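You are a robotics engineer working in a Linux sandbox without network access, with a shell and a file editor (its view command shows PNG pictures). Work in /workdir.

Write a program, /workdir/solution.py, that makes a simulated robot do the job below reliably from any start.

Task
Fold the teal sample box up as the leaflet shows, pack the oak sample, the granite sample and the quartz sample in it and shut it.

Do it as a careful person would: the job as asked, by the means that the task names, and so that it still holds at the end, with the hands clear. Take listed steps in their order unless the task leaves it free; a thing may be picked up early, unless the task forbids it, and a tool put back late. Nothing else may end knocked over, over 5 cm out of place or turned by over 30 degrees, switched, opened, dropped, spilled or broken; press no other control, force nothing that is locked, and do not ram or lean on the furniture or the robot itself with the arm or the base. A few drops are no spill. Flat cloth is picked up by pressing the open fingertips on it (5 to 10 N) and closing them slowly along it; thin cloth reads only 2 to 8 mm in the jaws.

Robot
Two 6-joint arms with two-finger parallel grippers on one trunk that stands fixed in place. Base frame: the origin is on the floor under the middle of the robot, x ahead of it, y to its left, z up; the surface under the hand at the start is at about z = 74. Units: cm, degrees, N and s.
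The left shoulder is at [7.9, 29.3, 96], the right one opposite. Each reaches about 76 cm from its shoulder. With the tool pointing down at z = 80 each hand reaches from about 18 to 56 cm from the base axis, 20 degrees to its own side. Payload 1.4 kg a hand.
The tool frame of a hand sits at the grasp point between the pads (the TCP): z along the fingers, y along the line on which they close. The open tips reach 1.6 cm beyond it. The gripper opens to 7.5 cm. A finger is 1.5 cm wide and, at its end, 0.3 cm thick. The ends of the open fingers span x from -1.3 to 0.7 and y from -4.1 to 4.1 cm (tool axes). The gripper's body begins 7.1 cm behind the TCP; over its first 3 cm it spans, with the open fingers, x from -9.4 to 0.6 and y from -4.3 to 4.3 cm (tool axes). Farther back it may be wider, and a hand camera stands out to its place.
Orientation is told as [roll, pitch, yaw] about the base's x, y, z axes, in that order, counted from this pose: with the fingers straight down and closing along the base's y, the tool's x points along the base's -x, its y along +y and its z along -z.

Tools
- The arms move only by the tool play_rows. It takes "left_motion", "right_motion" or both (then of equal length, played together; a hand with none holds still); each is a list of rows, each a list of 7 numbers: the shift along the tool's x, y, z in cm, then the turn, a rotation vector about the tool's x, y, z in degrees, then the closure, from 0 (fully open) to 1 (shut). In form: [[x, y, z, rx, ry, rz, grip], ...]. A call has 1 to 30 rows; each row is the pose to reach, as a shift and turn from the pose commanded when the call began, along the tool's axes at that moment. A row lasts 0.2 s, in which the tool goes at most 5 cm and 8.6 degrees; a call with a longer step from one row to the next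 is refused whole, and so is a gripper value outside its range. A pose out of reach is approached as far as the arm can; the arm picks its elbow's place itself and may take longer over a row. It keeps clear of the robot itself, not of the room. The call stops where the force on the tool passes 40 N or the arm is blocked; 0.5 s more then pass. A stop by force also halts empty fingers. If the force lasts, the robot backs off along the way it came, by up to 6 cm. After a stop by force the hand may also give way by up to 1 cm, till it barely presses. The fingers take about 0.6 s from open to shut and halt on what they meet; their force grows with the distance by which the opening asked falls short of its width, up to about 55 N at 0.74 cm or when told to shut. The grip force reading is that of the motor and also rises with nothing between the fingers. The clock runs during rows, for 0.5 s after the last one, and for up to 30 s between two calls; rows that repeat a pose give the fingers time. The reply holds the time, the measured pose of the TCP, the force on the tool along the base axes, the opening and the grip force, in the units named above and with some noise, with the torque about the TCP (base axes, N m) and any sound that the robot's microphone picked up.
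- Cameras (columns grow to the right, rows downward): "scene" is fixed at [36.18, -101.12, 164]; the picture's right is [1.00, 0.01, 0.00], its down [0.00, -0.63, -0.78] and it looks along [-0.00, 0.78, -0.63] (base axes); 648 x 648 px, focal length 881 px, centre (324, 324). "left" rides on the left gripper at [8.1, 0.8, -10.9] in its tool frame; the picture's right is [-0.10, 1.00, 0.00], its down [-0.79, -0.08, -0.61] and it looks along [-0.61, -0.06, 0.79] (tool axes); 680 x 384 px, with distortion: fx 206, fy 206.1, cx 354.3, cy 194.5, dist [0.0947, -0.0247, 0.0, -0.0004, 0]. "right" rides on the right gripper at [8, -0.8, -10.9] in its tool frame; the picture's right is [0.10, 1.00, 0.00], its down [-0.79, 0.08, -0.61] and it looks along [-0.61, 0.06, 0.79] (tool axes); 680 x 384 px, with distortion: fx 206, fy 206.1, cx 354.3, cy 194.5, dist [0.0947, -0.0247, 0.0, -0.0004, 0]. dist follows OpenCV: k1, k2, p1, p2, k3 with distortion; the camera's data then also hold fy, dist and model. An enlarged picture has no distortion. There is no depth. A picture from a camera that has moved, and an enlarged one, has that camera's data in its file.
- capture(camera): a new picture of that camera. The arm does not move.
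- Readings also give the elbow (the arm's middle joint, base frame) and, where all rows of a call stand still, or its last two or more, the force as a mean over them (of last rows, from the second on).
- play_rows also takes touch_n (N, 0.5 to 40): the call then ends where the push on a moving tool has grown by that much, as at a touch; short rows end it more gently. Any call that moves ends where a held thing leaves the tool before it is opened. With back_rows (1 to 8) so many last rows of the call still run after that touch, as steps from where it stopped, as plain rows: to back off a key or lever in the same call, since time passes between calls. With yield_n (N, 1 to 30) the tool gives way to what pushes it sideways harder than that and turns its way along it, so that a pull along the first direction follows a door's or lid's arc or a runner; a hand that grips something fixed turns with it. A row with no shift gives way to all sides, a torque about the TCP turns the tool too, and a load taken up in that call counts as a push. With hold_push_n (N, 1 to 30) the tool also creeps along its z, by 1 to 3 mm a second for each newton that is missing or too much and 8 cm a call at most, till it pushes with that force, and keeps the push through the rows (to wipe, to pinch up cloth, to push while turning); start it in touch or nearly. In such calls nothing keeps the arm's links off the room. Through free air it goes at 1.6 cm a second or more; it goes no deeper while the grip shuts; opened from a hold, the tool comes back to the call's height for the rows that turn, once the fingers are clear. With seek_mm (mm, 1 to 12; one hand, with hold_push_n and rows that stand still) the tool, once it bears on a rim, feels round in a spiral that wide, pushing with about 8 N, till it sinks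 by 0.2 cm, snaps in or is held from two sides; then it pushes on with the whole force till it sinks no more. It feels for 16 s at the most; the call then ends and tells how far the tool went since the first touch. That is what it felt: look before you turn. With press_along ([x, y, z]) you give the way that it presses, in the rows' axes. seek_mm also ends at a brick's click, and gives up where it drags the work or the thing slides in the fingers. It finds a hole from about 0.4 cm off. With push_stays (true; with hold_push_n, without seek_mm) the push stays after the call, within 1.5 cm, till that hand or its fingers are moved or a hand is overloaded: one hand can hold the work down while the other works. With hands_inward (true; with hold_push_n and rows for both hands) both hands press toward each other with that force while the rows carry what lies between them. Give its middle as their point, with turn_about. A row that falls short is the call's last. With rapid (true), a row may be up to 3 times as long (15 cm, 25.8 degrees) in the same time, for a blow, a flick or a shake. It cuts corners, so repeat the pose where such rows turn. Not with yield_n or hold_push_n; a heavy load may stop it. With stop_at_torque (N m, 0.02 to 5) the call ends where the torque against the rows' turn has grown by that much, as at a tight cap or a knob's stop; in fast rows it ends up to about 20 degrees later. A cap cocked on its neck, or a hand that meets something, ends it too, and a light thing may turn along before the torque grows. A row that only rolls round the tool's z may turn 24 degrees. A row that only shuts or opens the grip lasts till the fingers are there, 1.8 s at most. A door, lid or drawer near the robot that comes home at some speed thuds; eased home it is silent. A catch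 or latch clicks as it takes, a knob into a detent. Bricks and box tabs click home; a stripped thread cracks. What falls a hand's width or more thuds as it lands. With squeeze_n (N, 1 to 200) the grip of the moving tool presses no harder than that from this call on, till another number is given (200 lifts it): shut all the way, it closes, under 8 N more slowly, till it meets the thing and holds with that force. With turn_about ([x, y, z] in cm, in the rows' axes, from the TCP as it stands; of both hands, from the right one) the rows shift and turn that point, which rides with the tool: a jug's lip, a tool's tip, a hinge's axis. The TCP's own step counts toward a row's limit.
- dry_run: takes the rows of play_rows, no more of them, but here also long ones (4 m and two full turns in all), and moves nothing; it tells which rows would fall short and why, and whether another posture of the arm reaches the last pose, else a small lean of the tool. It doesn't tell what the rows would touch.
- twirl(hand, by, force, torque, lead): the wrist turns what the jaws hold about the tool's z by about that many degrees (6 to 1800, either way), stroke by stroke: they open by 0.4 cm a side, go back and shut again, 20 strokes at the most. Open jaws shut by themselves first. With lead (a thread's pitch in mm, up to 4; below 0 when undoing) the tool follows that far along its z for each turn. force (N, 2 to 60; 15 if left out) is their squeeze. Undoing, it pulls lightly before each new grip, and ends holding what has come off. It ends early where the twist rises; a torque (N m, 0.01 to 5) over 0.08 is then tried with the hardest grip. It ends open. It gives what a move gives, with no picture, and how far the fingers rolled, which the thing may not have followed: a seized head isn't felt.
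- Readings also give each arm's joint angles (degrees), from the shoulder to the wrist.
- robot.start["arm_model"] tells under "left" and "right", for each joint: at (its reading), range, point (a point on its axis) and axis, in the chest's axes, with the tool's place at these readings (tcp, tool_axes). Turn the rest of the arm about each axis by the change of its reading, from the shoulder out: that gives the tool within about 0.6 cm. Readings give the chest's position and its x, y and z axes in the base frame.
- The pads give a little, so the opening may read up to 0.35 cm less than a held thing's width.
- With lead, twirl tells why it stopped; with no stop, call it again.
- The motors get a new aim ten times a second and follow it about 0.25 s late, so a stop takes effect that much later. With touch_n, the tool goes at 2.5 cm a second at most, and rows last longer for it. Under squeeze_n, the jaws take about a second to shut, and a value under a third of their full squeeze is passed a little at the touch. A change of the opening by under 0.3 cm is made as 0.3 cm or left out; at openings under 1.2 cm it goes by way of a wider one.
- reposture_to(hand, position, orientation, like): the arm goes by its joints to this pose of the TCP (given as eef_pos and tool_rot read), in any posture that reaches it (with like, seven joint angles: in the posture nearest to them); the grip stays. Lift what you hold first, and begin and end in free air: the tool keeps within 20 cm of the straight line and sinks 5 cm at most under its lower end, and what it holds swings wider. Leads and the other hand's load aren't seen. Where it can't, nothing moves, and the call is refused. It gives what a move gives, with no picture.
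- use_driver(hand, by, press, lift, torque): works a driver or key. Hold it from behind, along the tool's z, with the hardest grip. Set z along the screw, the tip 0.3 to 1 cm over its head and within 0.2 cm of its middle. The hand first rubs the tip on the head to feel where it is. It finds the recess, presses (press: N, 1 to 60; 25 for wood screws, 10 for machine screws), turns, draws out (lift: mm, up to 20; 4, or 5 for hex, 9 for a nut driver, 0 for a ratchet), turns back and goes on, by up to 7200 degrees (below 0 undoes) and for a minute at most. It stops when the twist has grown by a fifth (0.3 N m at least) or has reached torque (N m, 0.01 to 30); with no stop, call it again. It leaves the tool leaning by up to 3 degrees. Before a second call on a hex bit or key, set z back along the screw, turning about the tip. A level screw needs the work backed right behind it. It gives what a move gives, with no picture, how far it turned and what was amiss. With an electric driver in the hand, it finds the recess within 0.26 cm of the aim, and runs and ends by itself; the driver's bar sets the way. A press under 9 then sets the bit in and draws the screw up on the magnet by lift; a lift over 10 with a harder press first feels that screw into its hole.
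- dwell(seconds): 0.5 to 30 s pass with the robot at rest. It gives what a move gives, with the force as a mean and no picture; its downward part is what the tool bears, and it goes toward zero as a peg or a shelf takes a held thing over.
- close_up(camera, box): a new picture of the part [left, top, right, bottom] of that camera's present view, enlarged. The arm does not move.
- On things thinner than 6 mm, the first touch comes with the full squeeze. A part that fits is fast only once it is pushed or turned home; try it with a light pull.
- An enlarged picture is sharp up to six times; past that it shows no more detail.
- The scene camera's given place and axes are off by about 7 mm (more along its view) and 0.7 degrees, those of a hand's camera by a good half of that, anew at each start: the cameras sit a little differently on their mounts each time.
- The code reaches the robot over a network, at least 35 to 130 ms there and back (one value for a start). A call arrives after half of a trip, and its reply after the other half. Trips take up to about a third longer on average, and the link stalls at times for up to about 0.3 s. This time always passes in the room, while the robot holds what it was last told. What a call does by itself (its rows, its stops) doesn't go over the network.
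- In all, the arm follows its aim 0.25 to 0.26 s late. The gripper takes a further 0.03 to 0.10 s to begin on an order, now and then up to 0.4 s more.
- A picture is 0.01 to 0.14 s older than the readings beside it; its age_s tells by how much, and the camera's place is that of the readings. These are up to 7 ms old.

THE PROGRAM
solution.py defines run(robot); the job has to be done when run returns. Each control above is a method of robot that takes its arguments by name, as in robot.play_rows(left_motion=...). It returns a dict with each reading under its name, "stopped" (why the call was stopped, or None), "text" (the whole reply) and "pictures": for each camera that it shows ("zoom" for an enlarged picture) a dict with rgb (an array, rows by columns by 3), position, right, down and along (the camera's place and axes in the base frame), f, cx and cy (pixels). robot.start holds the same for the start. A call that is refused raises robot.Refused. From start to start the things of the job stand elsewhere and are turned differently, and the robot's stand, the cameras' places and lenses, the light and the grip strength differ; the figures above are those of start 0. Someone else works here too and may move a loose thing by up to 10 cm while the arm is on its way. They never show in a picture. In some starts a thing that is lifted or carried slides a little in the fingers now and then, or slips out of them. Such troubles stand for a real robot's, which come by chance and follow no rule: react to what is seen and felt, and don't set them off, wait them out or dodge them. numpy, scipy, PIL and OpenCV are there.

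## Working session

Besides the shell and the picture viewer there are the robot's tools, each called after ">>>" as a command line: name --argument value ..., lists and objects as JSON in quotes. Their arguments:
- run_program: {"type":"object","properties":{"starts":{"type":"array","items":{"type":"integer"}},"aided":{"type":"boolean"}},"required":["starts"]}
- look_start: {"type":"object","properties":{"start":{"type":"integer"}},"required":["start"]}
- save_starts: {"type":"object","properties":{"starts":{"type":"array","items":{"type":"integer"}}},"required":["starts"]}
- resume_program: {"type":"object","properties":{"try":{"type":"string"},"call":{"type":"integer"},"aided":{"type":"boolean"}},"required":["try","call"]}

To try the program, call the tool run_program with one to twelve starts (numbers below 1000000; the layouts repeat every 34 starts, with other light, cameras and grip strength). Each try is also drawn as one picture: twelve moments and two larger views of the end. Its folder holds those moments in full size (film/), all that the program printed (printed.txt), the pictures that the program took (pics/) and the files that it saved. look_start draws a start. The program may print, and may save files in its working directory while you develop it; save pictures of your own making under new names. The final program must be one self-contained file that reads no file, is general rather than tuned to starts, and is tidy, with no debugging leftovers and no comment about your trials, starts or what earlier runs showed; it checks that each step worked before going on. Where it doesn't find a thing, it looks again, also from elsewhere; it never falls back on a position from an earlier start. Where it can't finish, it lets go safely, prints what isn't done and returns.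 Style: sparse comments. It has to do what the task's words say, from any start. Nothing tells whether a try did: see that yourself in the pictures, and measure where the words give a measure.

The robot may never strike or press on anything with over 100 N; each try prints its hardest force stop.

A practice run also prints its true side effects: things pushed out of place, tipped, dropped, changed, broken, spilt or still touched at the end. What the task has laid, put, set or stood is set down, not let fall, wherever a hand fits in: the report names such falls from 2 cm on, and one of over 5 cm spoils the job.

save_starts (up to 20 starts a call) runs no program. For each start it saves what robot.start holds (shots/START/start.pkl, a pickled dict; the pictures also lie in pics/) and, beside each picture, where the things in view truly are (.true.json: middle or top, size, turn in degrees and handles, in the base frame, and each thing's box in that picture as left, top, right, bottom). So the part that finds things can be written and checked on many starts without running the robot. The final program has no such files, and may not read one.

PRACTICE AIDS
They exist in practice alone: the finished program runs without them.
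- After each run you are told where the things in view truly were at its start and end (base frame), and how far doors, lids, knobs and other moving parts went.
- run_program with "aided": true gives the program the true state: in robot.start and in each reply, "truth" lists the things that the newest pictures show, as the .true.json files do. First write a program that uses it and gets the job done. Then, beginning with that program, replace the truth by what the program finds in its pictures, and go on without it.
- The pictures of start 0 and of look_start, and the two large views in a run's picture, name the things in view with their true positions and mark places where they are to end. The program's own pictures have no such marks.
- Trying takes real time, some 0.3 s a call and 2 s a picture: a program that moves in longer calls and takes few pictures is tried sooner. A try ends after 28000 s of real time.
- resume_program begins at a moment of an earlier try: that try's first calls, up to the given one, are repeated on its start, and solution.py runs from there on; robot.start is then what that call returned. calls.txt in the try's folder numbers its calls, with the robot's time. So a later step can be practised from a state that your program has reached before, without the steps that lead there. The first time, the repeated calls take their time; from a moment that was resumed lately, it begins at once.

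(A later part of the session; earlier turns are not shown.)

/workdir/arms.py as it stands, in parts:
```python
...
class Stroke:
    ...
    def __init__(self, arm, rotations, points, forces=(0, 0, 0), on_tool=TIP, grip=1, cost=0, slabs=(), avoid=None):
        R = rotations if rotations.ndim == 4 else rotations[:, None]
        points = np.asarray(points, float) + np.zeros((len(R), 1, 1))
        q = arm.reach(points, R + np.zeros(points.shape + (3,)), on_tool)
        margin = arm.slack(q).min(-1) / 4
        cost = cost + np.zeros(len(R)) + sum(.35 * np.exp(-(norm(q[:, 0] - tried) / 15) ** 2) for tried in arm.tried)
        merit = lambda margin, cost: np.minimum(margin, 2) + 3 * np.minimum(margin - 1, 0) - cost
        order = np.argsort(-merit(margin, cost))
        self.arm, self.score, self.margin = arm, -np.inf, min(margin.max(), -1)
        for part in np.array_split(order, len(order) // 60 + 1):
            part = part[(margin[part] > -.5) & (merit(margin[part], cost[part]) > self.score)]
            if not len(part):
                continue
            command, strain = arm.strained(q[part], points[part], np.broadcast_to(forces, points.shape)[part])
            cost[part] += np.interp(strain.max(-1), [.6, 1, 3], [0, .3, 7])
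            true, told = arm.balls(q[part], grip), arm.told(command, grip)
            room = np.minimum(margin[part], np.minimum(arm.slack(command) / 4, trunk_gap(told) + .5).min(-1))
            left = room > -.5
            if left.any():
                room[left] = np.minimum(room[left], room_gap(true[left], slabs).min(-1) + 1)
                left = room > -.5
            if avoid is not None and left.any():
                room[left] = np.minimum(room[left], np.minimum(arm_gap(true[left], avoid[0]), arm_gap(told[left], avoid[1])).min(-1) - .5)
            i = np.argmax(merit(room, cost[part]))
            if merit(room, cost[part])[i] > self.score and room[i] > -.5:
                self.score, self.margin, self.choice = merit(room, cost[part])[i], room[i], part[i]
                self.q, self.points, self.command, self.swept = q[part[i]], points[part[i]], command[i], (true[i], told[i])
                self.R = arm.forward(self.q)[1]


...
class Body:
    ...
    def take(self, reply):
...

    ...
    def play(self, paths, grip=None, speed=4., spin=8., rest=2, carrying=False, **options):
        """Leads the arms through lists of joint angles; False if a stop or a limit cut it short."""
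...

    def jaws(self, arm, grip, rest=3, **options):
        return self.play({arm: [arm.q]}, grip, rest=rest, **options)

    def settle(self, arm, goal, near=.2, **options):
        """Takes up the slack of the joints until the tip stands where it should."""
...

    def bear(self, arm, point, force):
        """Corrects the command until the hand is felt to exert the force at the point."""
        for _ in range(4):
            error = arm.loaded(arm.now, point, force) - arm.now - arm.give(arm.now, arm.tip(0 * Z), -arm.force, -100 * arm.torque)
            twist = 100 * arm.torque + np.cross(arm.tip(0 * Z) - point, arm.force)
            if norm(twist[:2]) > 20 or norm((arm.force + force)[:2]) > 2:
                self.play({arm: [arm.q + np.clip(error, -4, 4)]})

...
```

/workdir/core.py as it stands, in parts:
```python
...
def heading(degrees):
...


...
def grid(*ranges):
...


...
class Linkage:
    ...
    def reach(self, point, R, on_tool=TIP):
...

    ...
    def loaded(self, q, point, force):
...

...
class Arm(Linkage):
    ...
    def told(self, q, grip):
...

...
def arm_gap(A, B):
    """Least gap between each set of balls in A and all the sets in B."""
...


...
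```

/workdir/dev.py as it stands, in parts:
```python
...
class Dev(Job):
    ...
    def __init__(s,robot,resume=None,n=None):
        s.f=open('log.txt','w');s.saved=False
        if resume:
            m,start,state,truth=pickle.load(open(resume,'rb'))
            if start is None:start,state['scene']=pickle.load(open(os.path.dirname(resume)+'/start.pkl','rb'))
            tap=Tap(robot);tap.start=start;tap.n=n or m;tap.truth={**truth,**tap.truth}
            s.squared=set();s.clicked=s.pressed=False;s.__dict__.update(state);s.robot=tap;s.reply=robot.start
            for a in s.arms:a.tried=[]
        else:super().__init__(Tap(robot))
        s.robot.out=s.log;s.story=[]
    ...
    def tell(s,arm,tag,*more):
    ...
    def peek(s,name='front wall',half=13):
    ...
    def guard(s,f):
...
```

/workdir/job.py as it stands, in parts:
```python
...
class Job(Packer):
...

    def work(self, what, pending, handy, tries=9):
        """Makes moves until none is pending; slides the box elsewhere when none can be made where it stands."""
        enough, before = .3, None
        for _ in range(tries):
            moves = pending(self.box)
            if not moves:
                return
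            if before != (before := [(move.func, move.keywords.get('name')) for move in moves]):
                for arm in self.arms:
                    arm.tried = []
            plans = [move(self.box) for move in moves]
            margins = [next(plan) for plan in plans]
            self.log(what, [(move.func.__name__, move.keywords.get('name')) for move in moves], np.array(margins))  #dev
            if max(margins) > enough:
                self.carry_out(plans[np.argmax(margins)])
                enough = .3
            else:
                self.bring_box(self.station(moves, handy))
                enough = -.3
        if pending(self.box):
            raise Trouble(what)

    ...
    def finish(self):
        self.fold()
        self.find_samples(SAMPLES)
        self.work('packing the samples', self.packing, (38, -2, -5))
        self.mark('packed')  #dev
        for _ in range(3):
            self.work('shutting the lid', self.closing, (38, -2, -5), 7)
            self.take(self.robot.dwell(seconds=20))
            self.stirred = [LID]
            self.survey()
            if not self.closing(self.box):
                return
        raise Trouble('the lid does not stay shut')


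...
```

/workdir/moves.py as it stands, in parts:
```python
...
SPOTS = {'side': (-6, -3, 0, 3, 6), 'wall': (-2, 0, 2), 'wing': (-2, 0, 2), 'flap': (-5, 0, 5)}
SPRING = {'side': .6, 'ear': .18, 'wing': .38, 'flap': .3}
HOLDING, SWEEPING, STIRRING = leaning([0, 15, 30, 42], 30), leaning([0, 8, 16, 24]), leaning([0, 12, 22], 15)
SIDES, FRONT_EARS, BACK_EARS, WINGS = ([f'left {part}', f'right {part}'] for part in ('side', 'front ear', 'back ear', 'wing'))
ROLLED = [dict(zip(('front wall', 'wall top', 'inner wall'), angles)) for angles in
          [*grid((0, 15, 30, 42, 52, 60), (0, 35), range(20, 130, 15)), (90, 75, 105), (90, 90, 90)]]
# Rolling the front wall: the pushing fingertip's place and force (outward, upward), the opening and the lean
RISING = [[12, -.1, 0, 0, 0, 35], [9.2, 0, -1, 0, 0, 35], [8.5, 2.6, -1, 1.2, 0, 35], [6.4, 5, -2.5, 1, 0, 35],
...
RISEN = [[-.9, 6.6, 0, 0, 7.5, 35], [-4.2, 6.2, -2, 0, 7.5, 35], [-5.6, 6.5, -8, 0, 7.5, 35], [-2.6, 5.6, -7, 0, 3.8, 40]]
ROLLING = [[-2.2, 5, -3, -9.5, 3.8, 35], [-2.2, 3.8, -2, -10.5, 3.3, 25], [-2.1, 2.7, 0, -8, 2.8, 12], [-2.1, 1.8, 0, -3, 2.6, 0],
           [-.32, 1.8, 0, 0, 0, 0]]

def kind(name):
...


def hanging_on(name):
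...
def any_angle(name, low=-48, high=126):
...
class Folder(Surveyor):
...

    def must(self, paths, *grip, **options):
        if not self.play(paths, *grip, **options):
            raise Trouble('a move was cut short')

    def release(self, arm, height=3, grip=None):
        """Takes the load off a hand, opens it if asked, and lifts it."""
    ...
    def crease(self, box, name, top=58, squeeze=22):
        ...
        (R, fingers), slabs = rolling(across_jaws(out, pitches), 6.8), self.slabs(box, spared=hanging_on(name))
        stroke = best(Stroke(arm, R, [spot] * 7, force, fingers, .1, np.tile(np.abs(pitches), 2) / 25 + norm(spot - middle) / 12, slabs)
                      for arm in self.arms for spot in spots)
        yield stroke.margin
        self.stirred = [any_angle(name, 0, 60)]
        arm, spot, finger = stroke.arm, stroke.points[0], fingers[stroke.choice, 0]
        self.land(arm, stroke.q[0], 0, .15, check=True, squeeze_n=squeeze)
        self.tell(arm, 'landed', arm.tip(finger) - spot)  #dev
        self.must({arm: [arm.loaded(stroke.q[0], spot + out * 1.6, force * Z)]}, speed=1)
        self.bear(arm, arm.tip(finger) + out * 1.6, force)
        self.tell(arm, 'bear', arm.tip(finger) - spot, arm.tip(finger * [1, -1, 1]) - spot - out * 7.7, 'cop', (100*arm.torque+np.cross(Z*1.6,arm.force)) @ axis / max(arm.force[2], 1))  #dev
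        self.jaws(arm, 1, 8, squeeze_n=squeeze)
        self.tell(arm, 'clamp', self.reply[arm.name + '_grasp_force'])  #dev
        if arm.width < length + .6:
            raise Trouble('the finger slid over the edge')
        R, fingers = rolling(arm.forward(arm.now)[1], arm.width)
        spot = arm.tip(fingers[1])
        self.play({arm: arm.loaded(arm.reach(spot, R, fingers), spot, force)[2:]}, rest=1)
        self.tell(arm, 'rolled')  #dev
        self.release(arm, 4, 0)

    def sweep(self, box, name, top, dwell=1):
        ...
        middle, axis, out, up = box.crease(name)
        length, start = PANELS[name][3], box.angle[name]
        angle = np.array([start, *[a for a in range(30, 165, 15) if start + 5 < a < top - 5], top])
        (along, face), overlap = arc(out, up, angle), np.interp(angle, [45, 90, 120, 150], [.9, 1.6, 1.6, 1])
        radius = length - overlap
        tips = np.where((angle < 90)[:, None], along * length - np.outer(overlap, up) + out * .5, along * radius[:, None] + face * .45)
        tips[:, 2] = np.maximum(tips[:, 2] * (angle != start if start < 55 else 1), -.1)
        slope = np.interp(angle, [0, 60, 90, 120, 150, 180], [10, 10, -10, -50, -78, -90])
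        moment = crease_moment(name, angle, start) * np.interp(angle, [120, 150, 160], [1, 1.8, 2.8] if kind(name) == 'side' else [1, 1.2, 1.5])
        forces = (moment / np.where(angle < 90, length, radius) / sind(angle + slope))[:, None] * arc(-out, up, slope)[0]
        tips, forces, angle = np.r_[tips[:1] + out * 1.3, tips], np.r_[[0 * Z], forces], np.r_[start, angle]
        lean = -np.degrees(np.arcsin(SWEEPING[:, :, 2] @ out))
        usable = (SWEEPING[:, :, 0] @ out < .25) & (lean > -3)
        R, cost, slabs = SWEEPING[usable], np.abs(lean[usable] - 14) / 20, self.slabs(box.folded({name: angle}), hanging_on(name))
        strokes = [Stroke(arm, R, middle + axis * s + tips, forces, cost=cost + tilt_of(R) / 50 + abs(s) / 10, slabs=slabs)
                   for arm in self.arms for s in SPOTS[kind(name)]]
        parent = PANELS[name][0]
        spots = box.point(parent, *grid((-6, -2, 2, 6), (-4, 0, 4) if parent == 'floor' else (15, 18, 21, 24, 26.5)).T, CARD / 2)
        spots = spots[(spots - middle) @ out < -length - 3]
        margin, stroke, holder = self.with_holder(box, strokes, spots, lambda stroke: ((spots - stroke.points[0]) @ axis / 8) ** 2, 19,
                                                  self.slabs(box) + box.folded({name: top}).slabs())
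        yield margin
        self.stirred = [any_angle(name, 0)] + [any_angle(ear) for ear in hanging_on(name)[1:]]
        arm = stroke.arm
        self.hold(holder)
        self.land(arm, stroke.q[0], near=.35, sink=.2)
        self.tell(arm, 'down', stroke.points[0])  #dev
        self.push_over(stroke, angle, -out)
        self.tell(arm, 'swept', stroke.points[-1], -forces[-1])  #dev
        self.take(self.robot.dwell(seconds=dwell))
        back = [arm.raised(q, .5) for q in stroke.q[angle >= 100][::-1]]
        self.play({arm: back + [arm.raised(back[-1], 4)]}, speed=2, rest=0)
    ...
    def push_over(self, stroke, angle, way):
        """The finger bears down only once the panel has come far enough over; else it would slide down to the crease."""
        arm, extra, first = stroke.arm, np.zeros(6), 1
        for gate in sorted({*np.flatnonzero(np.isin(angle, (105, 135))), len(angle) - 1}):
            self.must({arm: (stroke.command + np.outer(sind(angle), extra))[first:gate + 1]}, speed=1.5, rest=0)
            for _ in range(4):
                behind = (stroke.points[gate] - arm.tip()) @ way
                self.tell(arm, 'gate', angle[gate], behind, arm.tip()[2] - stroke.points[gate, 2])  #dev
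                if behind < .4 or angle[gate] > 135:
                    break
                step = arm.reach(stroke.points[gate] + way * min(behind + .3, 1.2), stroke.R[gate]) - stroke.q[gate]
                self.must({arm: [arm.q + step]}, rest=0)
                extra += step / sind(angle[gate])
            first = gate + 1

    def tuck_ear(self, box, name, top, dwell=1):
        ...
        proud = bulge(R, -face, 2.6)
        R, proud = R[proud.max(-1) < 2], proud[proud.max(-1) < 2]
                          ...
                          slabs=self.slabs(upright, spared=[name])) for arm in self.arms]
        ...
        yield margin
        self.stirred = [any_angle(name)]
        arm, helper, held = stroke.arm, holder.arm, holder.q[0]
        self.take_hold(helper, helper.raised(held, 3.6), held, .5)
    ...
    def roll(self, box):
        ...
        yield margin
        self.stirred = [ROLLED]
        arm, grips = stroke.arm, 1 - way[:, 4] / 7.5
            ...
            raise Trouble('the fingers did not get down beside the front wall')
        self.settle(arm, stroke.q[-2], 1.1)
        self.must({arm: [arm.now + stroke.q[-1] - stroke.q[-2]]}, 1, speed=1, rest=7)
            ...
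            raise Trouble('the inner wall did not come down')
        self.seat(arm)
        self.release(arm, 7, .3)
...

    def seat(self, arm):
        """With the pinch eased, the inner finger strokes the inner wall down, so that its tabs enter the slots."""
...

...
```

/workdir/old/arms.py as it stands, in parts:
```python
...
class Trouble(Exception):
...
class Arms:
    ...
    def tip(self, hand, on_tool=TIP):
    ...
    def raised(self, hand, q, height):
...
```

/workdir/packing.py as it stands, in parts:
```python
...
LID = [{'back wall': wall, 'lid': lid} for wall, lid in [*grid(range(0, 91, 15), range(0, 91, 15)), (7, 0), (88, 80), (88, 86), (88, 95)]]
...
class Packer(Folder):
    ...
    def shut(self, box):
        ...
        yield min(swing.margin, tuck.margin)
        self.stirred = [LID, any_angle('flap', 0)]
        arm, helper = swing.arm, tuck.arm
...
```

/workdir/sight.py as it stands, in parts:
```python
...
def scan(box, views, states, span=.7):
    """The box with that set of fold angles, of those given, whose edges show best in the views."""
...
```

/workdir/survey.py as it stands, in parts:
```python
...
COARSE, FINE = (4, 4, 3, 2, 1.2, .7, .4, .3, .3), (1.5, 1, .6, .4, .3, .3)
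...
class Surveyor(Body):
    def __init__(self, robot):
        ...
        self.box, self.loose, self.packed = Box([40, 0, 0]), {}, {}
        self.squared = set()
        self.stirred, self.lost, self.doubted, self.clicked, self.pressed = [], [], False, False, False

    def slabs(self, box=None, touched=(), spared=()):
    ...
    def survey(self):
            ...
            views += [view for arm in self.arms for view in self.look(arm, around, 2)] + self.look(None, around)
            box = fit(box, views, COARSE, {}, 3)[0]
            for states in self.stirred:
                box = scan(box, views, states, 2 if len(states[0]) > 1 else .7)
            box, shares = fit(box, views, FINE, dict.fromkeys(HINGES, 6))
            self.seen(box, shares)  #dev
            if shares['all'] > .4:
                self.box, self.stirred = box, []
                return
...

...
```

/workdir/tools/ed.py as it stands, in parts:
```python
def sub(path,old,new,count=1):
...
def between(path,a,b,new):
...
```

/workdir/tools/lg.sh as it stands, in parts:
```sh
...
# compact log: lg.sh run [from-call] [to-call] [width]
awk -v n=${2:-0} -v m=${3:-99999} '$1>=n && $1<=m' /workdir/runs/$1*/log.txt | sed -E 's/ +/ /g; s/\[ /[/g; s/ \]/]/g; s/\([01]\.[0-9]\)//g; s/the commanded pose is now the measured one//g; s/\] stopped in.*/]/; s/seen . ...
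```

```bash
cd /workdir; for s in 13 6 21 9; do echo == $s; grep -A16 "> sweep" runs/084_start$s/log.txt | grep -E "> sweep|down|gate|swept|seen|!!|trouble" | sed -E 's/ +/ /g; s/\[ /[/g; s/ \]/]/g; s/seen .* TRUE \[[^]]*\]/seen/; s/the commanded pose is now the measured one//g; s/w 0.00//; s/\] stopped in.*/]/' | cut -c1-140; done
```

```text
== 13
146 > sweep right side
157 down l tip [48. -0.5 74.1] rpy [-23. 8. 18.] F [-0.4 1.2 2.6]  [47.9 -0.4 74.2]
158 gate l tip [39.5 -3.4 76.5] rpy [-21. 11. 17.] F [5.5 2.5 3.3]  105.0 -1.8 -1.0
159 gate l tip [39.2 -3.4 76.1] rpy [-21. 10. 18.] F [5.9 1.2 10.]  135.0 -0.3 -1.0
160 gate l tip [38.6 -3.2 74.9] rpy [-19. 8. 19.] F [4.8 0.4 24.5]  160.0 0.6 -1.0
160 swept l tip [38.6 -3.2 74.9] rpy [-19. 8. 19.] F [4.8 0.4 24.5]  [38.7 -4.8 75.9] [3.8 1.8 29.5]
171 seen ls 24 rs 92 rfe -36 rbe -32
171 > sweep left side
181 down r tip [22.6 -22.5 74.2] rpy [-9. 22. -81.] F [0.4 -1.8 5.4]  [22.5 -22.4 74.2]
182 gate r tip [31.6 -19.2 77.7] rpy [-2. 22. -80.] F [-4.1 -0.8 1.4]  105.0 -2.8 0.2
183 gate r tip [32.1 -19.1 76.9] rpy [-4. 21. -81.] F [-6.1 -2.1 12.1]  135.0 -1.5 -0.1
184 gate r tip [32.4 -19.1 75.9] rpy [-6. 20. -81.] F [-4.8 -3.3 33.7]  160.0 -0.5 -0.0
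184 swept r tip [32.4 -19.1 75.9] rpy [-6. 20. -81.] F [-4.8 -3.3 33.7]  [31.4 -18.1 75.9] [-3.8 -1.8 29.5]
195 seen ls 90 rs 92 lfe -24 rfe -36 lbe -30 rbe -32
211 seen ls 90 rs 92 lfe -24 rfe -36 lbe -30 rbe -32
== 6
123 > sweep left side
133 down r tip [54. -4.3 74.2] rpy [2. 8. -80.] F [0.3 -0. 0.7]  [53.8 -4.2 74.2]
134 gate r tip [46.1 -0.4 76.3] rpy [-2. 9. -79.] F [7.5 -2.6 2.7]  105.0 -1.7 -1.2
135 gate r tip [45.8 -0.3 75.8] rpy [-1. 8. -80.] F [6.7 -1.5 9.2]  135.0 -0.2 -1.2
136 gate r tip [45.1 -0.4 74.8] rpy [0. 6. -81.] F [3.9 -1.1 22.5]  160.0 0.6 -1.1
136 swept r tip [45.1 -0.4 74.8] rpy [0. 6. -81.] F [3.9 -1.1 22.5]  [45.2 0.8 75.9] [3.6 -2.1 29.5]
147 seen ls 90 rs 26 lfe -30 lbe -26
147 > sweep right side
158 down l tip [29.2 17. 74.2] rpy [-4. 23. 79.] F [-0.8 2.5 5.3]  [29.2 17. 74.2]
159 gate l tip [36.8 13.4 77.8] rpy [-9. 23. 78.] F [-3.9 1. 0.9]  105.0 -1.7 0.3
160 gate l tip [37.7 13.1 76.9] rpy [-7. 22. 78.] F [-3.4 0.4 10.2]  135.0 -0.8 -0.2
161 gate l tip [37.9 12.9 75.5] rpy [-5. 21. 79.] F [-3.4 3.1 27.8]  160.0 0.2 -0.4
161 swept l tip [37.9 12.9 75.5] rpy [-5. 21. 79.] F [-3.4 3.1 27.8]  [37.6 12. 75.9] [-3.6 2.1 29.5]
172 seen ls 90 rs 89 lfe -30 rfe -23 lbe -26 rbe -28
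182 swept l tip [37.4 17.1 75.8] rpy [1. 4. 1.] F [4.1 0. 0.4]  [38.9 16.6 76.2] [4.7 -0.4 0.1]
== 21
98 > sweep right side
108 down l tip [56.5 5. 74.] rpy [-9. -23. -38.] F [-0.8 0.1 0.5]  [56.5 4.9 74.2]
109 gate l tip [48.3 1.5 76.6] rpy [-12. -20. -39.] F [5.5 2.2 4.1]  105.0 -2.0 -0.9
110 gate l tip [48.1 1.5 76.] rpy [-9. -21. -39.] F [6. 1.4 10.5]  135.0 -0.3 -1.1
111 gate l tip [47.6 1.7 75.3] rpy [-7. -21. -39.] F [4.4 2.6 21.3]  160.0 0.6 -0.6
111 swept l tip [47.6 1.7 75.3] rpy [-7. -21. -39.] F [4.4 2.6 21.3]  [47.4 0.7 75.9] [3.8 1.7 29.5]
122 seen ls 26 rs 92 rfe -37 rbe -35
122 > sweep left side
133 down r tip [29.9 -13.9 74.] rpy [-8. -1. 140.] F [0. -0.1 0.5]  [29.9 -13.9 74.2]
134 gate r tip [39.6 -8.5 79.3] rpy [-17. 1. 141.] F [-0.4 -0.8 0.6]  105.0 -4.4 1.8
135 gate r tip [38.6 -9.2 76.] rpy [-11. -1. 141.] F [-1.8 -0.7 1.]  135.0 -1.5 -1.1
136 gate r tip [36.7 -10.5 74.2] rpy [-5. -4. 141.] F [-2.8 -2.5 25.9]  160.0 2.1 -1.7
136 swept r tip [36.7 -10.5 74.2] rpy [-5. -4. 141.] F [-2.8 -2.5 25.9]  [38.7 -9.8 75.9] [-3.8 -1.7 29.5]
147 seen ls 57 rs 92 rfe -37 rbe -35
147 > sweep left side
158 down r tip [31.5 -13.1 77.1] rpy [-10. 12. 139.] F [-0.1 0.4 0.3]  [31.4 -13.1 77.2]
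159 gate r tip [37. -10. 78.] rpy [-14. 13. 138.] F [-3.4 -1.5 0.7]  105.0 -1.5 0.5
160 gate r tip [38.1 -9.6 77.] rpy [-13. 12. 139.] F [-3.5 -2.5 7.7]  135.0 -0.8 -0.1
161 gate r tip [38.5 -9.9 75.2] rpy [-10. 12. 139.] F [-1.3 -2.2 23.6]  160.0 0.2 -0.7
161 swept r tip [38.5 -9.9 75.2] rpy [-10. 12. 139.] F [-1.3 -2.2 23.6]  [38.7 -9.8 75.9] [-3.8 -1.7 29.5]
172 seen ls 94 rs 92 lfe -44 rfe -37 lbe -44 rbe -35
183 swept r tip [38.8 -14.7 76.1] rpy [7. -6. -7.] F [4.6 -0.5 2.6]  [40.1 -14.4 76.2] [4.8 -0. 0.1]
== 9
75 > sweep left side
86 down r tip [27.5 2.4 74.1] rpy [-15. -6. 101.] F [-0.3 -0.2 3.]  [27.5 2.3 74.2]
87 !! ['right hand out of reach, approached as far as the arm can: row 8 (row 8: the arm would meet the other arm; short by 1.5 cm and 1.0 d
87 trouble: a move was cut short
100 seen ls 30
100 > sweep left side
111 down l tip [31.1 1.6 74.] rpy [16. 0. -120.] F [-0.5 0.5 2.2]  [31.1 1.6 74.2]
112 !! ['left hand out of reach, approached as far as the arm can: row 9 (row 9: the arm would meet the other arm; short by 0.5 cm and 1.0 d
112 trouble: a move was cut short
114 !! ['left hand out of reach, approached as far as the arm can: row 1 (row 1: the arm would meet the other arm; short by 1.6 cm and 0.0 d
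125 seen ls 42
125 > sweep left side
136 down l tip [35.7 1.2 74.] rpy [15. 5. -139.] F [-0.6 0.5 1.2]  [35.7 1.3 74.2]
137 gate l tip [42.2 0.7 77.5] rpy [17. 6. -139.] F [-4.5 0.8 1.2]  105.0 -0.7 -0.0
138 gate l tip [40.9 2.1 74.3] rpy [9. 3. -139.] F [-4.3 -1.1 2.1]  135.0 2.6 -2.8
139 gate l tip [41. 2.3 73.9] rpy [8. 2. -140.] F [-7.2 1.3 3.7]  135.0 2.6 -3.2
140 gate l tip [41.1 2.3 73.8] rpy [6. 1. -140.] F [-9.7 1.3 6.]  135.0 2.5 -3.2
141 gate l tip [41.1 2.3 73.8] rpy [4. -1. -140.] F [-12.2 0.2 8.8]  135.0 2.4 -3.2
143 gate l tip [40.6 2.2 73.1] rpy [3. -3. -140.] F [-7.3 -1. 29.7]  160.0 4.2 -2.9
143 swept l tip [40.6 2.2 73.1] rpy [3. -3. -140.] F [-7.3 -1. 29.7]  [44.6 0.3 75.9] [-4.1 0.4 29.5]
154 seen ls 58
154 > sweep left side
165 down l tip [37.3 4.2 77.1] rpy [3. 16. -139.] F [-0.2 -0.4 0.3]  [37.3 4.2 77.3]
166 gate l tip [43.4 3.4 77.6] rpy [6. 17. -138.] F [-4.3 2.5 1.4]  105.0 -1.4 0.1
167 gate l tip [44.3 3.2 76.5] rpy [5. 16. -139.] F [-4. 2.2 9.]  135.0 -0.5 -0.6
168 gate l tip [44.7 3. 75.] rpy [3. 14. -140.] F [-3. 0.8 24.6]  160.0 0.4 -0.9
168 swept l tip [44.7 3. 75.] rpy [3. 14. -140.] F [-3. 0.8 24.6]  [45.1 3.3 75.9] [-4.1 0.5 29.5]
179 seen ls 94 lfe -43 lbe -43
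195 seen ls 94 lfe -43 lbe -43
225 > sweep right side
236 down l tip [51.2 8.3 74.] rpy [0. 16. 60.] F [-1.8 1.2 2.8]  [51.2 8.3 74.2]
237 gate l tip [43. 5.5 76.4] rpy [3. 18. 60.] F [6. 1.1 1.9]  105.0 -1.7 -1.1
238 gate l tip [42.7 5.4 75.9] rpy [2. 17. 60.] F [7. 0.5 10.8]  135.0 -0.2 -1.2
239 gate l tip [42. 5.5 74.8] rpy [1. 14. 61.] F [4.8 0.7 23.4]  160.0 0.4 -1.1
239 swept l tip [42. 5.5 74.8] rpy [1. 14. 61.] F [4.8 0.7 23.4]  [42. 4.4 75.9] [3.8 1.6 29.5]
250 seen ls 93 rs 94 lfe -43 rfe -42 lbe -43 rbe -40
261 swept r tip [47.2 -0.7 77.5] rpy [25. -8. -40.] F [-3.3 -2.8 -0.8]  [46.2 -1.7 76.2] [-3.2 -3.5 0.1]
```

```bash
cd /workdir; cat > /tmp/e1.py <<'E'
import sys;sys.path.insert(0,'/workdir/tools')
from ed import *
sub('survey.py',"""            box = fit(box, views, COARSE, {}, 3)[0]
            for states in self.stirred:
                box = scan(box, views, states, 2 if len(states[0]) > 1 else .7)
            box, shares = fit(box, views, FINE, dict.fromkeys(HINGES, 6))
""","""            box = scanned = fit(box, views, COARSE, {}, 3)[0]
            for states in self.stirred:
                scanned = scan(scanned, views, states, 2 if len(states[0]) > 1 else .7)
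            guesses = {box, scanned, *map(scanned.folded, self.likely)}
            box, shares = max((fit(guess, views, FINE, dict.fromkeys(HINGES, 6)) for guess in guesses), key=lambda f: f[1]['score'])
""")
sub('survey.py',"self.box, self.stirred = box, []","self.box, self.stirred, self.likely = box, [], []")
sub('survey.py',"""        self.squared = set()
        self.stirred, self.lost, self.doubted, self.clicked, self.pressed = [], [], False, False, False
""","""        self.stirred, self.likely, self.lost, self.squared, self.lever = [], [], [], set(), {}
        self.doubted = self.clicked = self.pressed = False
""")
sub('dev.py',"s.squared=set();","s.squared=set();s.likely=[];s.lever={};")
# moves
sub('moves.py',"SPRING = {'side': .6,","SPRING = {'side': .37,")
sub('moves.py',"""ROLLED = [dict(zip(('front wall', 'wall top', 'inner wall'), angles)) for angles in
          [*grid((0, 15, 30, 42, 52, 60), (0, 35), range(20, 130, 15)), (90, 75, 105), (90, 90, 90)]]
""","""ROLLED = [dict(zip(('front wall', 'wall top', 'inner wall'), angles)) for angles in
          [*grid((0, 15, 30, 42, 52, 60), (0, 35), range(20, 130, 15)), (52, 50, 58), (90, 79, 101), (90, 90, 90)]]
""")
sub('moves.py',"""[-2.1, 2.7, 0, -8, 2.8, 12], [-2.1, 1.8, 0, -3, 2.6, 0],
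           [-.32, 1.8, 0, 0, 0, 0]]""","""[-2.1, 2.7, 0, -8, 2.8, 12], [-2.2, 1.2, 0, -4, 2.7, 0],
           [-.32, 1.2, 0, 0, 0, 0]]""")
sub('moves.py',"self.stirred = [ROLLED]","self.stirred, self.likely = [ROLLED], ROLLED[-3:]",2)
between('moves.py',"        self.settle(arm, stroke.q[-2], 1.1)","        self.seat(arm)","""        self.pinch(arm, *stroke.q[-2:], grips[-2])
""")
sub('moves.py',"""    def seat(self, arm):""","""    def pinch(self, arm, wide, shut, grip):
        \"\"\"Lets the creases set, then shuts the jaws low on the wall, where they can force the tabs along the floor.\"\"\"
        for lower in (0, .3, .5):
            self.settle(arm, arm.raised(wide, -lower), .4)
            self.take(self.robot.dwell(seconds=8))
            self.tell(arm, 'low', arm.tip() - arm.tip(q=wide)); self.peek()  #dev
            self.must({arm: [arm.now + shut - wide]}, 1, speed=1, rest=7)
            self.tell(arm, 'pinch'); self.peek()  #dev
            if .7 < arm.width < 1.15:
                return
            self.play({arm: [arm.q + wide - shut]}, grip, speed=1)
        raise Trouble('the inner wall did not come down')

    def seat(self, arm):""")
sub('moves.py',"""np.interp(angle, [120, 150, 160], [1, 1.8, 2.8] if kind(name) == 'side' else [1, 1.2, 1.5])""",
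"""np.interp(angle, [135, 150, 160], [1, 1.8, 4.4] if kind(name) == 'side' else [1, 1.2, 1.5])""")
sub('moves.py',"""        self.stirred = [any_angle(name, 0)] + [any_angle(ear) for ear in hanging_on(name)[1:]]
""","""        self.stirred, self.likely = [any_angle(name, 0)] + [any_angle(ear) for ear in hanging_on(name)[1:]], [{name: .57 * top}]
""")
sub('moves.py',"        self.stirred = [any_angle(name)]\n","        self.stirred, self.likely = [any_angle(name)], [{name: 92}, {name: 102}]\n")
between('moves.py',"                behind = (stroke.points[gate] - arm.tip()) @ way","                self.must({arm: [arm.q + step]}, rest=0)","""                behind, high = (stroke.points[gate] - arm.tip()) @ np.c_[way, -Z]
                self.tell(arm, 'gate', angle[gate], behind, high)  #dev
                if max(behind - .4, high - .6) < 0 or angle[gate] > 135:
                    break
                step = arm.reach(stroke.points[gate] + np.clip([behind + .3, high], 0, 1.2) @ [way, -Z], stroke.R[gate]) - stroke.q[gate]
""")
sub('packing.py',"self.stirred = [LID, any_angle('flap', 0)]","self.stirred, self.likely = [LID, any_angle('flap', 0)], LID[-3:]")
sub('job.py',"self.stirred = [LID]\n","self.stirred, self.likely = [LID], LID[-3:]\n")
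sub('job.py',"handy, tries=9)","handy, tries=14)")
sub('arms.py',"""                room[left] = np.minimum(room[left], np.minimum(arm_gap(true[left], avoid[0]), arm_gap(told[left], avoid[1])).min(-1) - .5)
""","""                gaps = arm_gap(true[left], avoid[0]), arm_gap(told[left], avoid[1]), arm_gap(arm.told(q[part[left]], grip), avoid[1])
                room[left] = np.minimum(room[left], np.min(gaps, (0, 2)) - .5)
""")
sub('arms.py',"                self.play({arm: [arm.q + np.clip(error, -4, 4)]})","                self.must({arm: [arm.q + np.clip(error, -4, 4)]})")
sub('moves.py','''    def must(self, paths, *grip, **options):
        if not self.play(paths, *grip, **options):
            raise Trouble('a move was cut short')

''','')
sub('arms.py','''    def jaws(self, arm,''','''    def must(self, paths, *grip, **options):
        if not self.play(paths, *grip, **options):
            raise Trouble('a move was cut short')

    def jaws(self, arm,''')
# S1 lever
between('moves.py',"        self.must({arm: [arm.loaded(stroke.q[0], spot + out * 1.6","        self.tell(arm, 'bear'","""        lever = self.lever.setdefault(name, 1.6 - .8 * max(out @ heading(arm.q[0]), 0))
        self.must({arm: [arm.loaded(stroke.q[0], spot + out * lever, force * Z)]}, speed=1)
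        self.bear(arm, arm.tip(finger) + out * lever, force)
""")
sub('moves.py',"""            raise Trouble('the finger slid over the edge')""","""            self.lever[name] += -.8 if arm.width > length - 1 else .8
            raise Trouble('a finger slid')""")
E
python /tmp/e1.py; cat exp.py | head -40; cat rig.py | head -70
```

```text
from dev import *
import moves
class T(Dev):
    keys=None;focus=None
    def must(j,paths,*grip,**o):
        (arm,p),=list(paths.items())[:1]
        if len(p)>5 and j.focus and len(paths)==1:
            for i in range(len(p)):
                j.play({arm:p[i:i+1]},*[g[i:i+1] if np.ndim(g) else g for g in grip],**{**o,'rest':1})
                H,_,out,_=j.box.crease(j.focus);t=arm.tip()-H
                j.look(None,H+grid((-11,11),(-11,11),(0,5)))
                j.log(i+1,'tip %.1f %.1f F %.1f %.1f'%(t@out,t[2],-arm.force@out,-arm.force[2]),j.truly(j.keys))
            return
        super().must(paths,*grip,**o)
"""dev harness: counts calls, keeps truth, checkpoints"""
import pickle,json,time,numpy as np
from arms import *
from kin import to_rpy
np.set_printoptions(precision=1,suppress=True,linewidth=220)
LONG={'left wing':'left lid wing','right wing':'right lid wing','flap':'lid flap'}
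class Tap:
    out=print
    def __init__(s,robot,start=None):
        s.mock=type(robot).__name__=='Mock';s.r=robot;s.start=dict(robot.start);s.n=0;s.shots=[];s.truth={};s.Refused=getattr(robot,'Refused',Exception);s.upd(robot.start)
        if start is not None:s.resumed=robot.start;s.start=pickle.load(open(f'/workdir/shots/{start}/start.pkl','rb'))
    def upd(s,r):
        for t in r.get('truth',[]) or []: s.truth[t['name'].replace('teal sample box ','')]=t
    def __getattr__(s,f):
        def call(**kw):
            s.n+=1;r=getattr(s.r,f)(**kw);s.upd(r)
            if f not in('close_up','capture'):
                x=[l[:170] for l in r['text'].split('\n') if l.strip() and not l.startswith(('clock','left_','right_','chest','left joints','right joints','truth','stops so','hardest press'))]
                if x: s.out('  !!',x,r['stopped'],r['left_wrist_force'],r['right_wrist_force'])
            return r
        return call
    def true_box(s):
        t=s.truth['teal sample box'];return Box([*t['centre'][:2],t['yaw']],{k:s.truth.get(LONG.get(k,k),{}).get('now',0) for k in HINGES})
def overlay(box,v):
    im=v.rgb.copy();im[v.hidden>0]=im[v.hidden>0]//2+np.uint8([60,0,60]);P,N,g,o,w,due=edges(box,v,.3)
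    for p,ok,d in zip(v.pixels(P)[0],w*(abs(o)<.15),due):
        if d>.05:cv2.circle(im,(int(round(p[0]*4)),int(round(p[1]*4))),4,(255,255,0) if ok>.3*d else (255,0,0),-1,cv2.LINE_AA,2)
    return im
def sheet(ims,path,cols=3,w=540):
    ims=[cv2.resize(i,None,fx=min(w/i.shape[1],w*.57/i.shape[0]),fy=min(w/i.shape[1],w*.57/i.shape[0]),interpolation=cv2.INTER_AREA) for i in ims];h=int(w*.57)+1
    S=np.zeros((h*-(-len(ims)//cols),w*cols,3),np.uint8)
    for k,i in enumerate(ims):S[k//cols*h:,k%cols*w:][:i.shape[0],:i.shape[1]]=i
    cv2.imwrite(path,S[...,::-1])
def load_views(run,arms,who=None):
    """{call: View} of a run folder"""
    import glob
    files=sorted(glob.glob(f'{run}/pics/*_zoom.json'),key=lambda f:int(f.split('/')[-1].split('_')[0]));A={a.name:a for a in arms}
    shots=who or pickle.load(open(f'{run}/shots.pkl','rb'))
    class L(dict):
        def __missing__(s,n):
            i=[x[0] for x in shots].index(n);j=json.load(open(files[i-len(shots)]));j['rgb']=cv2.imread(files[i-len(shots)][:-4]+'png')[...,::-1].copy()
            v=s[n]=View(j,A.get(shots[i][1]));v.width=shots[i][2];return v
    V=L();V.shots=shots;return V
```

```bash
cd /workdir; sed -n '1,2p;276,279p' runs/084_start13/calls.txt | cut -c1-200; ls runs/084_start13 | tr '\n' ' '; sed -n '1,3p' runs/083_start25/calls.txt | cut -c1-200; grep -n "^38[4-7]\| 38[4-7] " runs/083_start25/calls.txt | head -5 | cut -c1-200; du -sh runs; df -h /workdir | tail -1
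```

```text
1 3.2 s play_rows
2 3.3 s close_up
276 461.9 s close_up
277 462.0 s close_up
278 466.5 s play_rows
279 466.6 s close_up
c124.pkl c146.pkl c171.pkl c195.pkl c211.pkl c233.pkl c257.pkl c277.pkl c305.pkl c339.pkl c371.pkl c403.pkl c435.pkl c75.pkl c99.pkl calls.txt ears.pkl film film.png log.txt pics printed.txt shots.pkl sides.pkl solution.py start.pkl study.pkl 1 1.6 s play_rows
2 1.6 s close_up
3 1.7 s close_up
384:384 639.0 s close_up
385:385 639.0 s close_up
386:386 641.9 s play_rows
387:387 647.0 s play_rows
2.0G	runs
/dev/vda        252G  3.9G   78G   5% /
```

```bash
cd /workdir; cat >> dev.py <<'E'
def pick(robot,cands):
    """the checkpoint, of 'run/cN' strings, whose clock fits robot.start"""
    def clock(c):
        run,n=c.split('/c');return float([l for l in open(f'/workdir/runs/{run}/calls.txt') if l.split()[0]==n][0].split()[1])
    c=min(cands,key=lambda c:abs(clock(c)-robot.start['clock']));print(c,clock(c),robot.start['clock'])
    return f'/workdir/runs/{c}.pkl'
E
cat > solution.py <<'E'
import sys;sys.path.insert(0,'/workdir')
from dev import *
def run(robot):
    j=Dev(robot,pick(robot,['084_start13/c277','084_start21/c290','084_start6/c377','084_start9/c337']));j.guard(j.finish)
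E
for x in 13:277 21:290 6:377 9:337; do grep "^${x#*:} " runs/084_start${x%:*}/calls.txt; done; timeout 500 python mock.py 13 2>&1 | tail -3 | cut -c1-600
```

```text
277 462.0 s close_up
290 494.1 s close_up
377 644.1 s close_up
337 566.6 s close_up
13 ok 15s cr-ls cr-rs sw-rs sw-ls tu-lfe !left slack 7 trunk -1.5 !left slack 7 trunk -1.5 !left slack 6 trunk -1.0 (38,0,0) tu-rfe cr-iw ro- tu-lbe tu-rbe cr-lw cr-rw sw-rw sw-lw cr-f sw-f carry-oak carry-granite carry-quartz li- sh-
```

>>> resume_program --try "084_start13" --call 277 --aided true

```text
start 13: the program ran to its end; ended at 1296 s after 532 calls; force stops 0; side effects: none; picture: runs/085_start13/film.png
truly, at the start (base frame, cm): teal sample box middle [39.0, -11.9, 74.1], turned 25.0 degrees; oak sample middle [40.9, 43.6, 75.0], turned 87.0 degrees; teal sample box inside top [38.9, -11.7, 74.3], turned 25.0 degrees; granite sample middle [32.7, -35.4, 75.0], turned 109.0 degrees; quartz sample middle [44.0, -39.0, 75.0], turned 43.0 degrees; teal sample box left front ear middle [32.5, -26.7, 74.1], turned to -0.0 degrees (shut 90.0, open 0.0); teal sample box left lid wing middle [20.2, 2.6, 74.1], turned to 0.0 degrees (shut 90.0, open 0.0); teal sample box lid middle [30.4, 7.0, 74.1], turned to -0.0 degrees (shut 90.0, open 0.0); teal sample box back wall middle [34.6, -2.2, 74.1], turned to -0.0 degrees (shut 90.0, open 0.0); teal sample box left back ear middle [23.6, -7.3, 74.1], turned to 0.0 degrees (shut 90.0, open 0.0); teal sample box wall top middle [44.6, -24.1, 74.1], turned to -0.0 degrees (shut 90.0, open 0.0); teal sample box inner wall middle [45.7, -26.6, 74.1], turned to -0.0 degrees (shut 90.0, open 0.0); teal sample box left side middle [28.0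, -16.9, 74.1], turned to 0.0 degrees (shut 90.0, open 0.0); teal sample box front wall middle [43.4, -21.6, 74.1], turned to -0.0 degrees (shut 90.0, open 0.0); teal sample box lid flap middle [26.4, 15.7, 74.1], turned to 0.0 degrees (shut 90.0, open 0.0); teal sample box right lid wing middle [40.3, 11.9, 74.1], turned to 0.0 degrees (shut 90.0, open 0.0)
truly, at the end (base frame, cm): teal sample box middle [32.5, -16.0, 74.1], turned -19.0 degrees; oak sample middle [32.3, -15.7, 75.3], turned -110.0 degrees; teal sample box inside top [32.5, -15.9, 74.3], turned -19.0 degrees; granite sample middle [27.6, -13.6, 75.3], turned -109.0 degrees; quartz sample middle [37.7, -17.8, 75.3], turned 70.0 degrees; teal sample box wall top middle [29.9, -23.5, 79.0], turned to 93.6 degrees (shut 90.0, open 0.0); teal sample box front wall middle [29.8, -23.8, 76.6], turned to 89.4 degrees (shut 90.0, open 0.0); teal sample box right front ear middle [36.2, -25.7, 76.6], turned to 89.6 degrees (shut 90.0, open 0.0); teal sample box inner wall middle [30.0, -23.1, 76.6], turned to 85.6 degrees (shut 90.0, open 0.0); teal sample box lid flap middle [30.1, -22.7, 76.5], turned to 85.4 degrees (shut 90.0, open 0.0); teal sample box lid middle [32.7, -15.4, 78.8], turned to 94.3 degrees (shut 90.0, open 0.0); teal sample box left front ear middle [23.5, -21.2, 76.6], turned to 89.6 degrees (shut 90.0, open 0.0); teal sample box right lid wing middle [41.2, -18.6, 76.9], turned to 93.1 degrees (shut 90.0, open 0.0); teal sample box right side middle [41.6, -19.3, 76.6], turned to 90.0 degrees (shut 90.0, open 0.0); teal sample box left lid wing middle [23.9, -12.5, 76.9], turned to 87.9 degrees (shut 90.0, open 0.0); teal sample box left side middle [23.4, -12.8, 76.6], turned to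 89.7 degrees (shut 90.0, open 0.0)
truly, parts that move: teal sample box left front ear turns from 90 (shut) to 0 (open) degrees: -0 at the start, -46.9 to 172 on the way, 89.6 at the end; teal sample box left lid wing turns from 90 (shut) to 0 (open) degrees: 0 at the start, 0 to 162 on the way, 87.9 at the end; teal sample box lid turns from 90 (shut) to 0 (open) degrees: -0 at the start, -0.5 to 94.8 on the way, 94.3 at the end; teal sample box back wall turns from 90 (shut) to 0 (open) degrees: -0 at the start, -1.5 to 90.6 on the way, 87.6 at the end; teal sample box left back ear turns from 90 (shut) to 0 (open) degrees: 0 at the start, -56.9 to 165.6 on the way, 89.4 at the end; teal sample box wall top turns from 90 (shut) to 0 (open) degrees: -0 at the start, -0 to 97.1 on the way, 93.6 at the end; teal sample box inner wall turns from 90 (shut) to 0 (open) degrees: -0 at the start, -0 to 109.5 on the way, 85.6 at the end; teal sample box left side turns from 90 (shut) to 0 (open) degrees: 0 at the start, 0 to 154.1 on the way, 89.7 at the end
084_start13/c277 462.0 462.0
<sides@277> <ears@277> ro- la- <wall@339> tu-lbe=-23 tu-lbe=90 tu-rbe=-12 tu-rbe=95 cr-rw=26 sw-rw=94 (35,-8,-18) cr-lw=26 sw-lw=88 cr-f=25 sw-f=87 <folded@602> ca-o ca-g ca-q <packed@691> li- sh- sh-
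```

>>> resume_program --try "084_start21" --call 290 --aided true

```text
start 21: the program ran to its end; ended at 1449 s after 608 calls; force stops 0; side effects: none; picture: runs/086_start21/film.png
truly, at the start (base frame, cm): teal sample box middle [43.5, -8.0, 74.1], turned 24.0 degrees; oak sample middle [37.3, 40.2, 75.0], turned -126.0 degrees; teal sample box inside top [43.5, -7.8, 74.3], turned 24.0 degrees; granite sample middle [34.6, -34.2, 75.0], turned -137.0 degrees; quartz sample middle [52.7, -39.2, 75.0], turned -148.0 degrees; teal sample box lid middle [35.0, 10.9, 74.1], turned to -0.0 degrees (shut 90.0, open 0.0); teal sample box left lid wing middle [24.7, 6.6, 74.1], turned to 0.0 degrees (shut 90.0, open 0.0); teal sample box back wall middle [39.1, 1.7, 74.1], turned to -0.0 degrees (shut 90.0, open 0.0); teal sample box lid flap middle [31.0, 19.7, 74.1], turned to 0.0 degrees (shut 90.0, open 0.0); teal sample box left back ear middle [28.2, -3.3, 74.1], turned to 0.0 degrees (shut 90.0, open 0.0); teal sample box right lid wing middle [44.9, 15.8, 74.1], turned to 0.0 degrees (shut 90.0, open 0.0); teal sample box left front ear middle [37.0, -22.8, 74.1], turned to -0.0 degrees (shut 90.0, open 0.0); teal sample box right back ear middle [50.2, 6.7, 74.1], turned to 0.0 degrees (shut 90.0, open 0.0); teal sample box left side middle [32.5, -13.0, 74.1], turned to 0.0 degrees (shut 90.0, open 0.0); teal sample box wall top middle [49.1, -20.2, 74.1], turned to -0.0 degrees (shut 90.0, open 0.0); teal sample box front wall middle [48.0, -17.6, 74.1], turned to -0.0 degrees (shut 90.0, open 0.0)
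truly, at the end (base frame, cm): teal sample box middle [36.8, -3.3, 74.1], turned -6.0 degrees; oak sample middle [36.4, -3.2, 75.3], turned 83.0 degrees; teal sample box inside top [36.8, -3.1, 74.3], turned -6.0 degrees; granite sample middle [31.3, -2.0, 75.3], turned -96.0 degrees; quartz sample middle [42.1, -3.5, 75.3], turned -95.0 degrees; teal sample box wall top middle [36.0, -11.1, 79.0], turned to 94.5 degrees (shut 90.0, open 0.0); teal sample box front wall middle [36.0, -11.4, 76.6], turned to 89.5 degrees (shut 90.0, open 0.0); teal sample box left front ear middle [29.3, -10.4, 76.6], turned to 89.6 degrees (shut 90.0, open 0.0); teal sample box inner wall middle [36.0, -10.7, 76.6], turned to 84.6 degrees (shut 90.0, open 0.0); teal sample box lid flap middle [36.1, -10.3, 76.4], turned to 84.8 degrees (shut 90.0, open 0.0); teal sample box left back ear middle [30.7, 5.2, 76.6], turned to 89.4 degrees (shut 90.0, open 0.0); teal sample box back wall middle [37.6, 4.9, 76.6], turned to 87.6 degrees (shut 90.0, open 0.0); teal sample box lid middle [36.9, -2.6, 78.7], turned to 94.9 degrees (shut 90.0, open 0.0); teal sample box left side middle [27.2, -2.3, 76.6], turned to 89.7 degrees (shut 90.0, open 0.0); teal sample box left lid wing middle [27.7, -1.9, 76.8], turned to 89.7 degrees (shut 90.0, open 0.0); teal sample box right back ear middle [44.4, 3.8, 76.5], turned to 89.5 degrees (shut 90.0, open 0.0)
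truly, parts that move: teal sample box lid turns from 90 (shut) to 0 (open) degrees: -0 at the start, -0.6 to 94.9 on the way, 94.9 at the end; teal sample box left lid wing turns from 90 (shut) to 0 (open) degrees: 0 at the start, 0 to 172 on the way, 89.7 at the end; teal sample box back wall turns from 90 (shut) to 0 (open) degrees: -0 at the start, -0.5 to 90.5 on the way, 87.6 at the end; teal sample box lid flap turns from 90 (shut) to 0 (open) degrees: 0 at the start, 0 to 128.1 on the way, 84.8 at the end; teal sample box left back ear turns from 90 (shut) to 0 (open) degrees: 0 at the start, -78.9 to 156.1 on the way, 89.4 at the end; teal sample box right lid wing turns from 90 (shut) to 0 (open) degrees: 0 at the start, 0 to 172 on the way, 91.8 at the end; teal sample box left front ear turns from 90 (shut) to 0 (open) degrees: -0 at the start, -78.9 to 172 on the way, 89.6 at the end; teal sample box right back ear turns from 90 (shut) to 0 (open) degrees: 0 at the start, -65.5 to 172 on the way, 89.5 at the end
084_start21/c290 494.1 494.1
<sides@290> <ears@290> ro- la- <wall@349> tu-lbe=86 tu-rbe=96 cr-rw=25 sw-rw=94 [the granite sample is not where it was] ca-g [the granite sample is not where it was] ca-g (35,-8,-17) cr-lw=27 sw-lw=27 sw-lw=58 sw-lw=63 sw-lw=63 sw-lw=63 sw-lw=97 cr-f=26 sw-f=67 <folded@741> ca-o ca-g ca-q <packed@831> (38,-2,-4) li- sh-
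```

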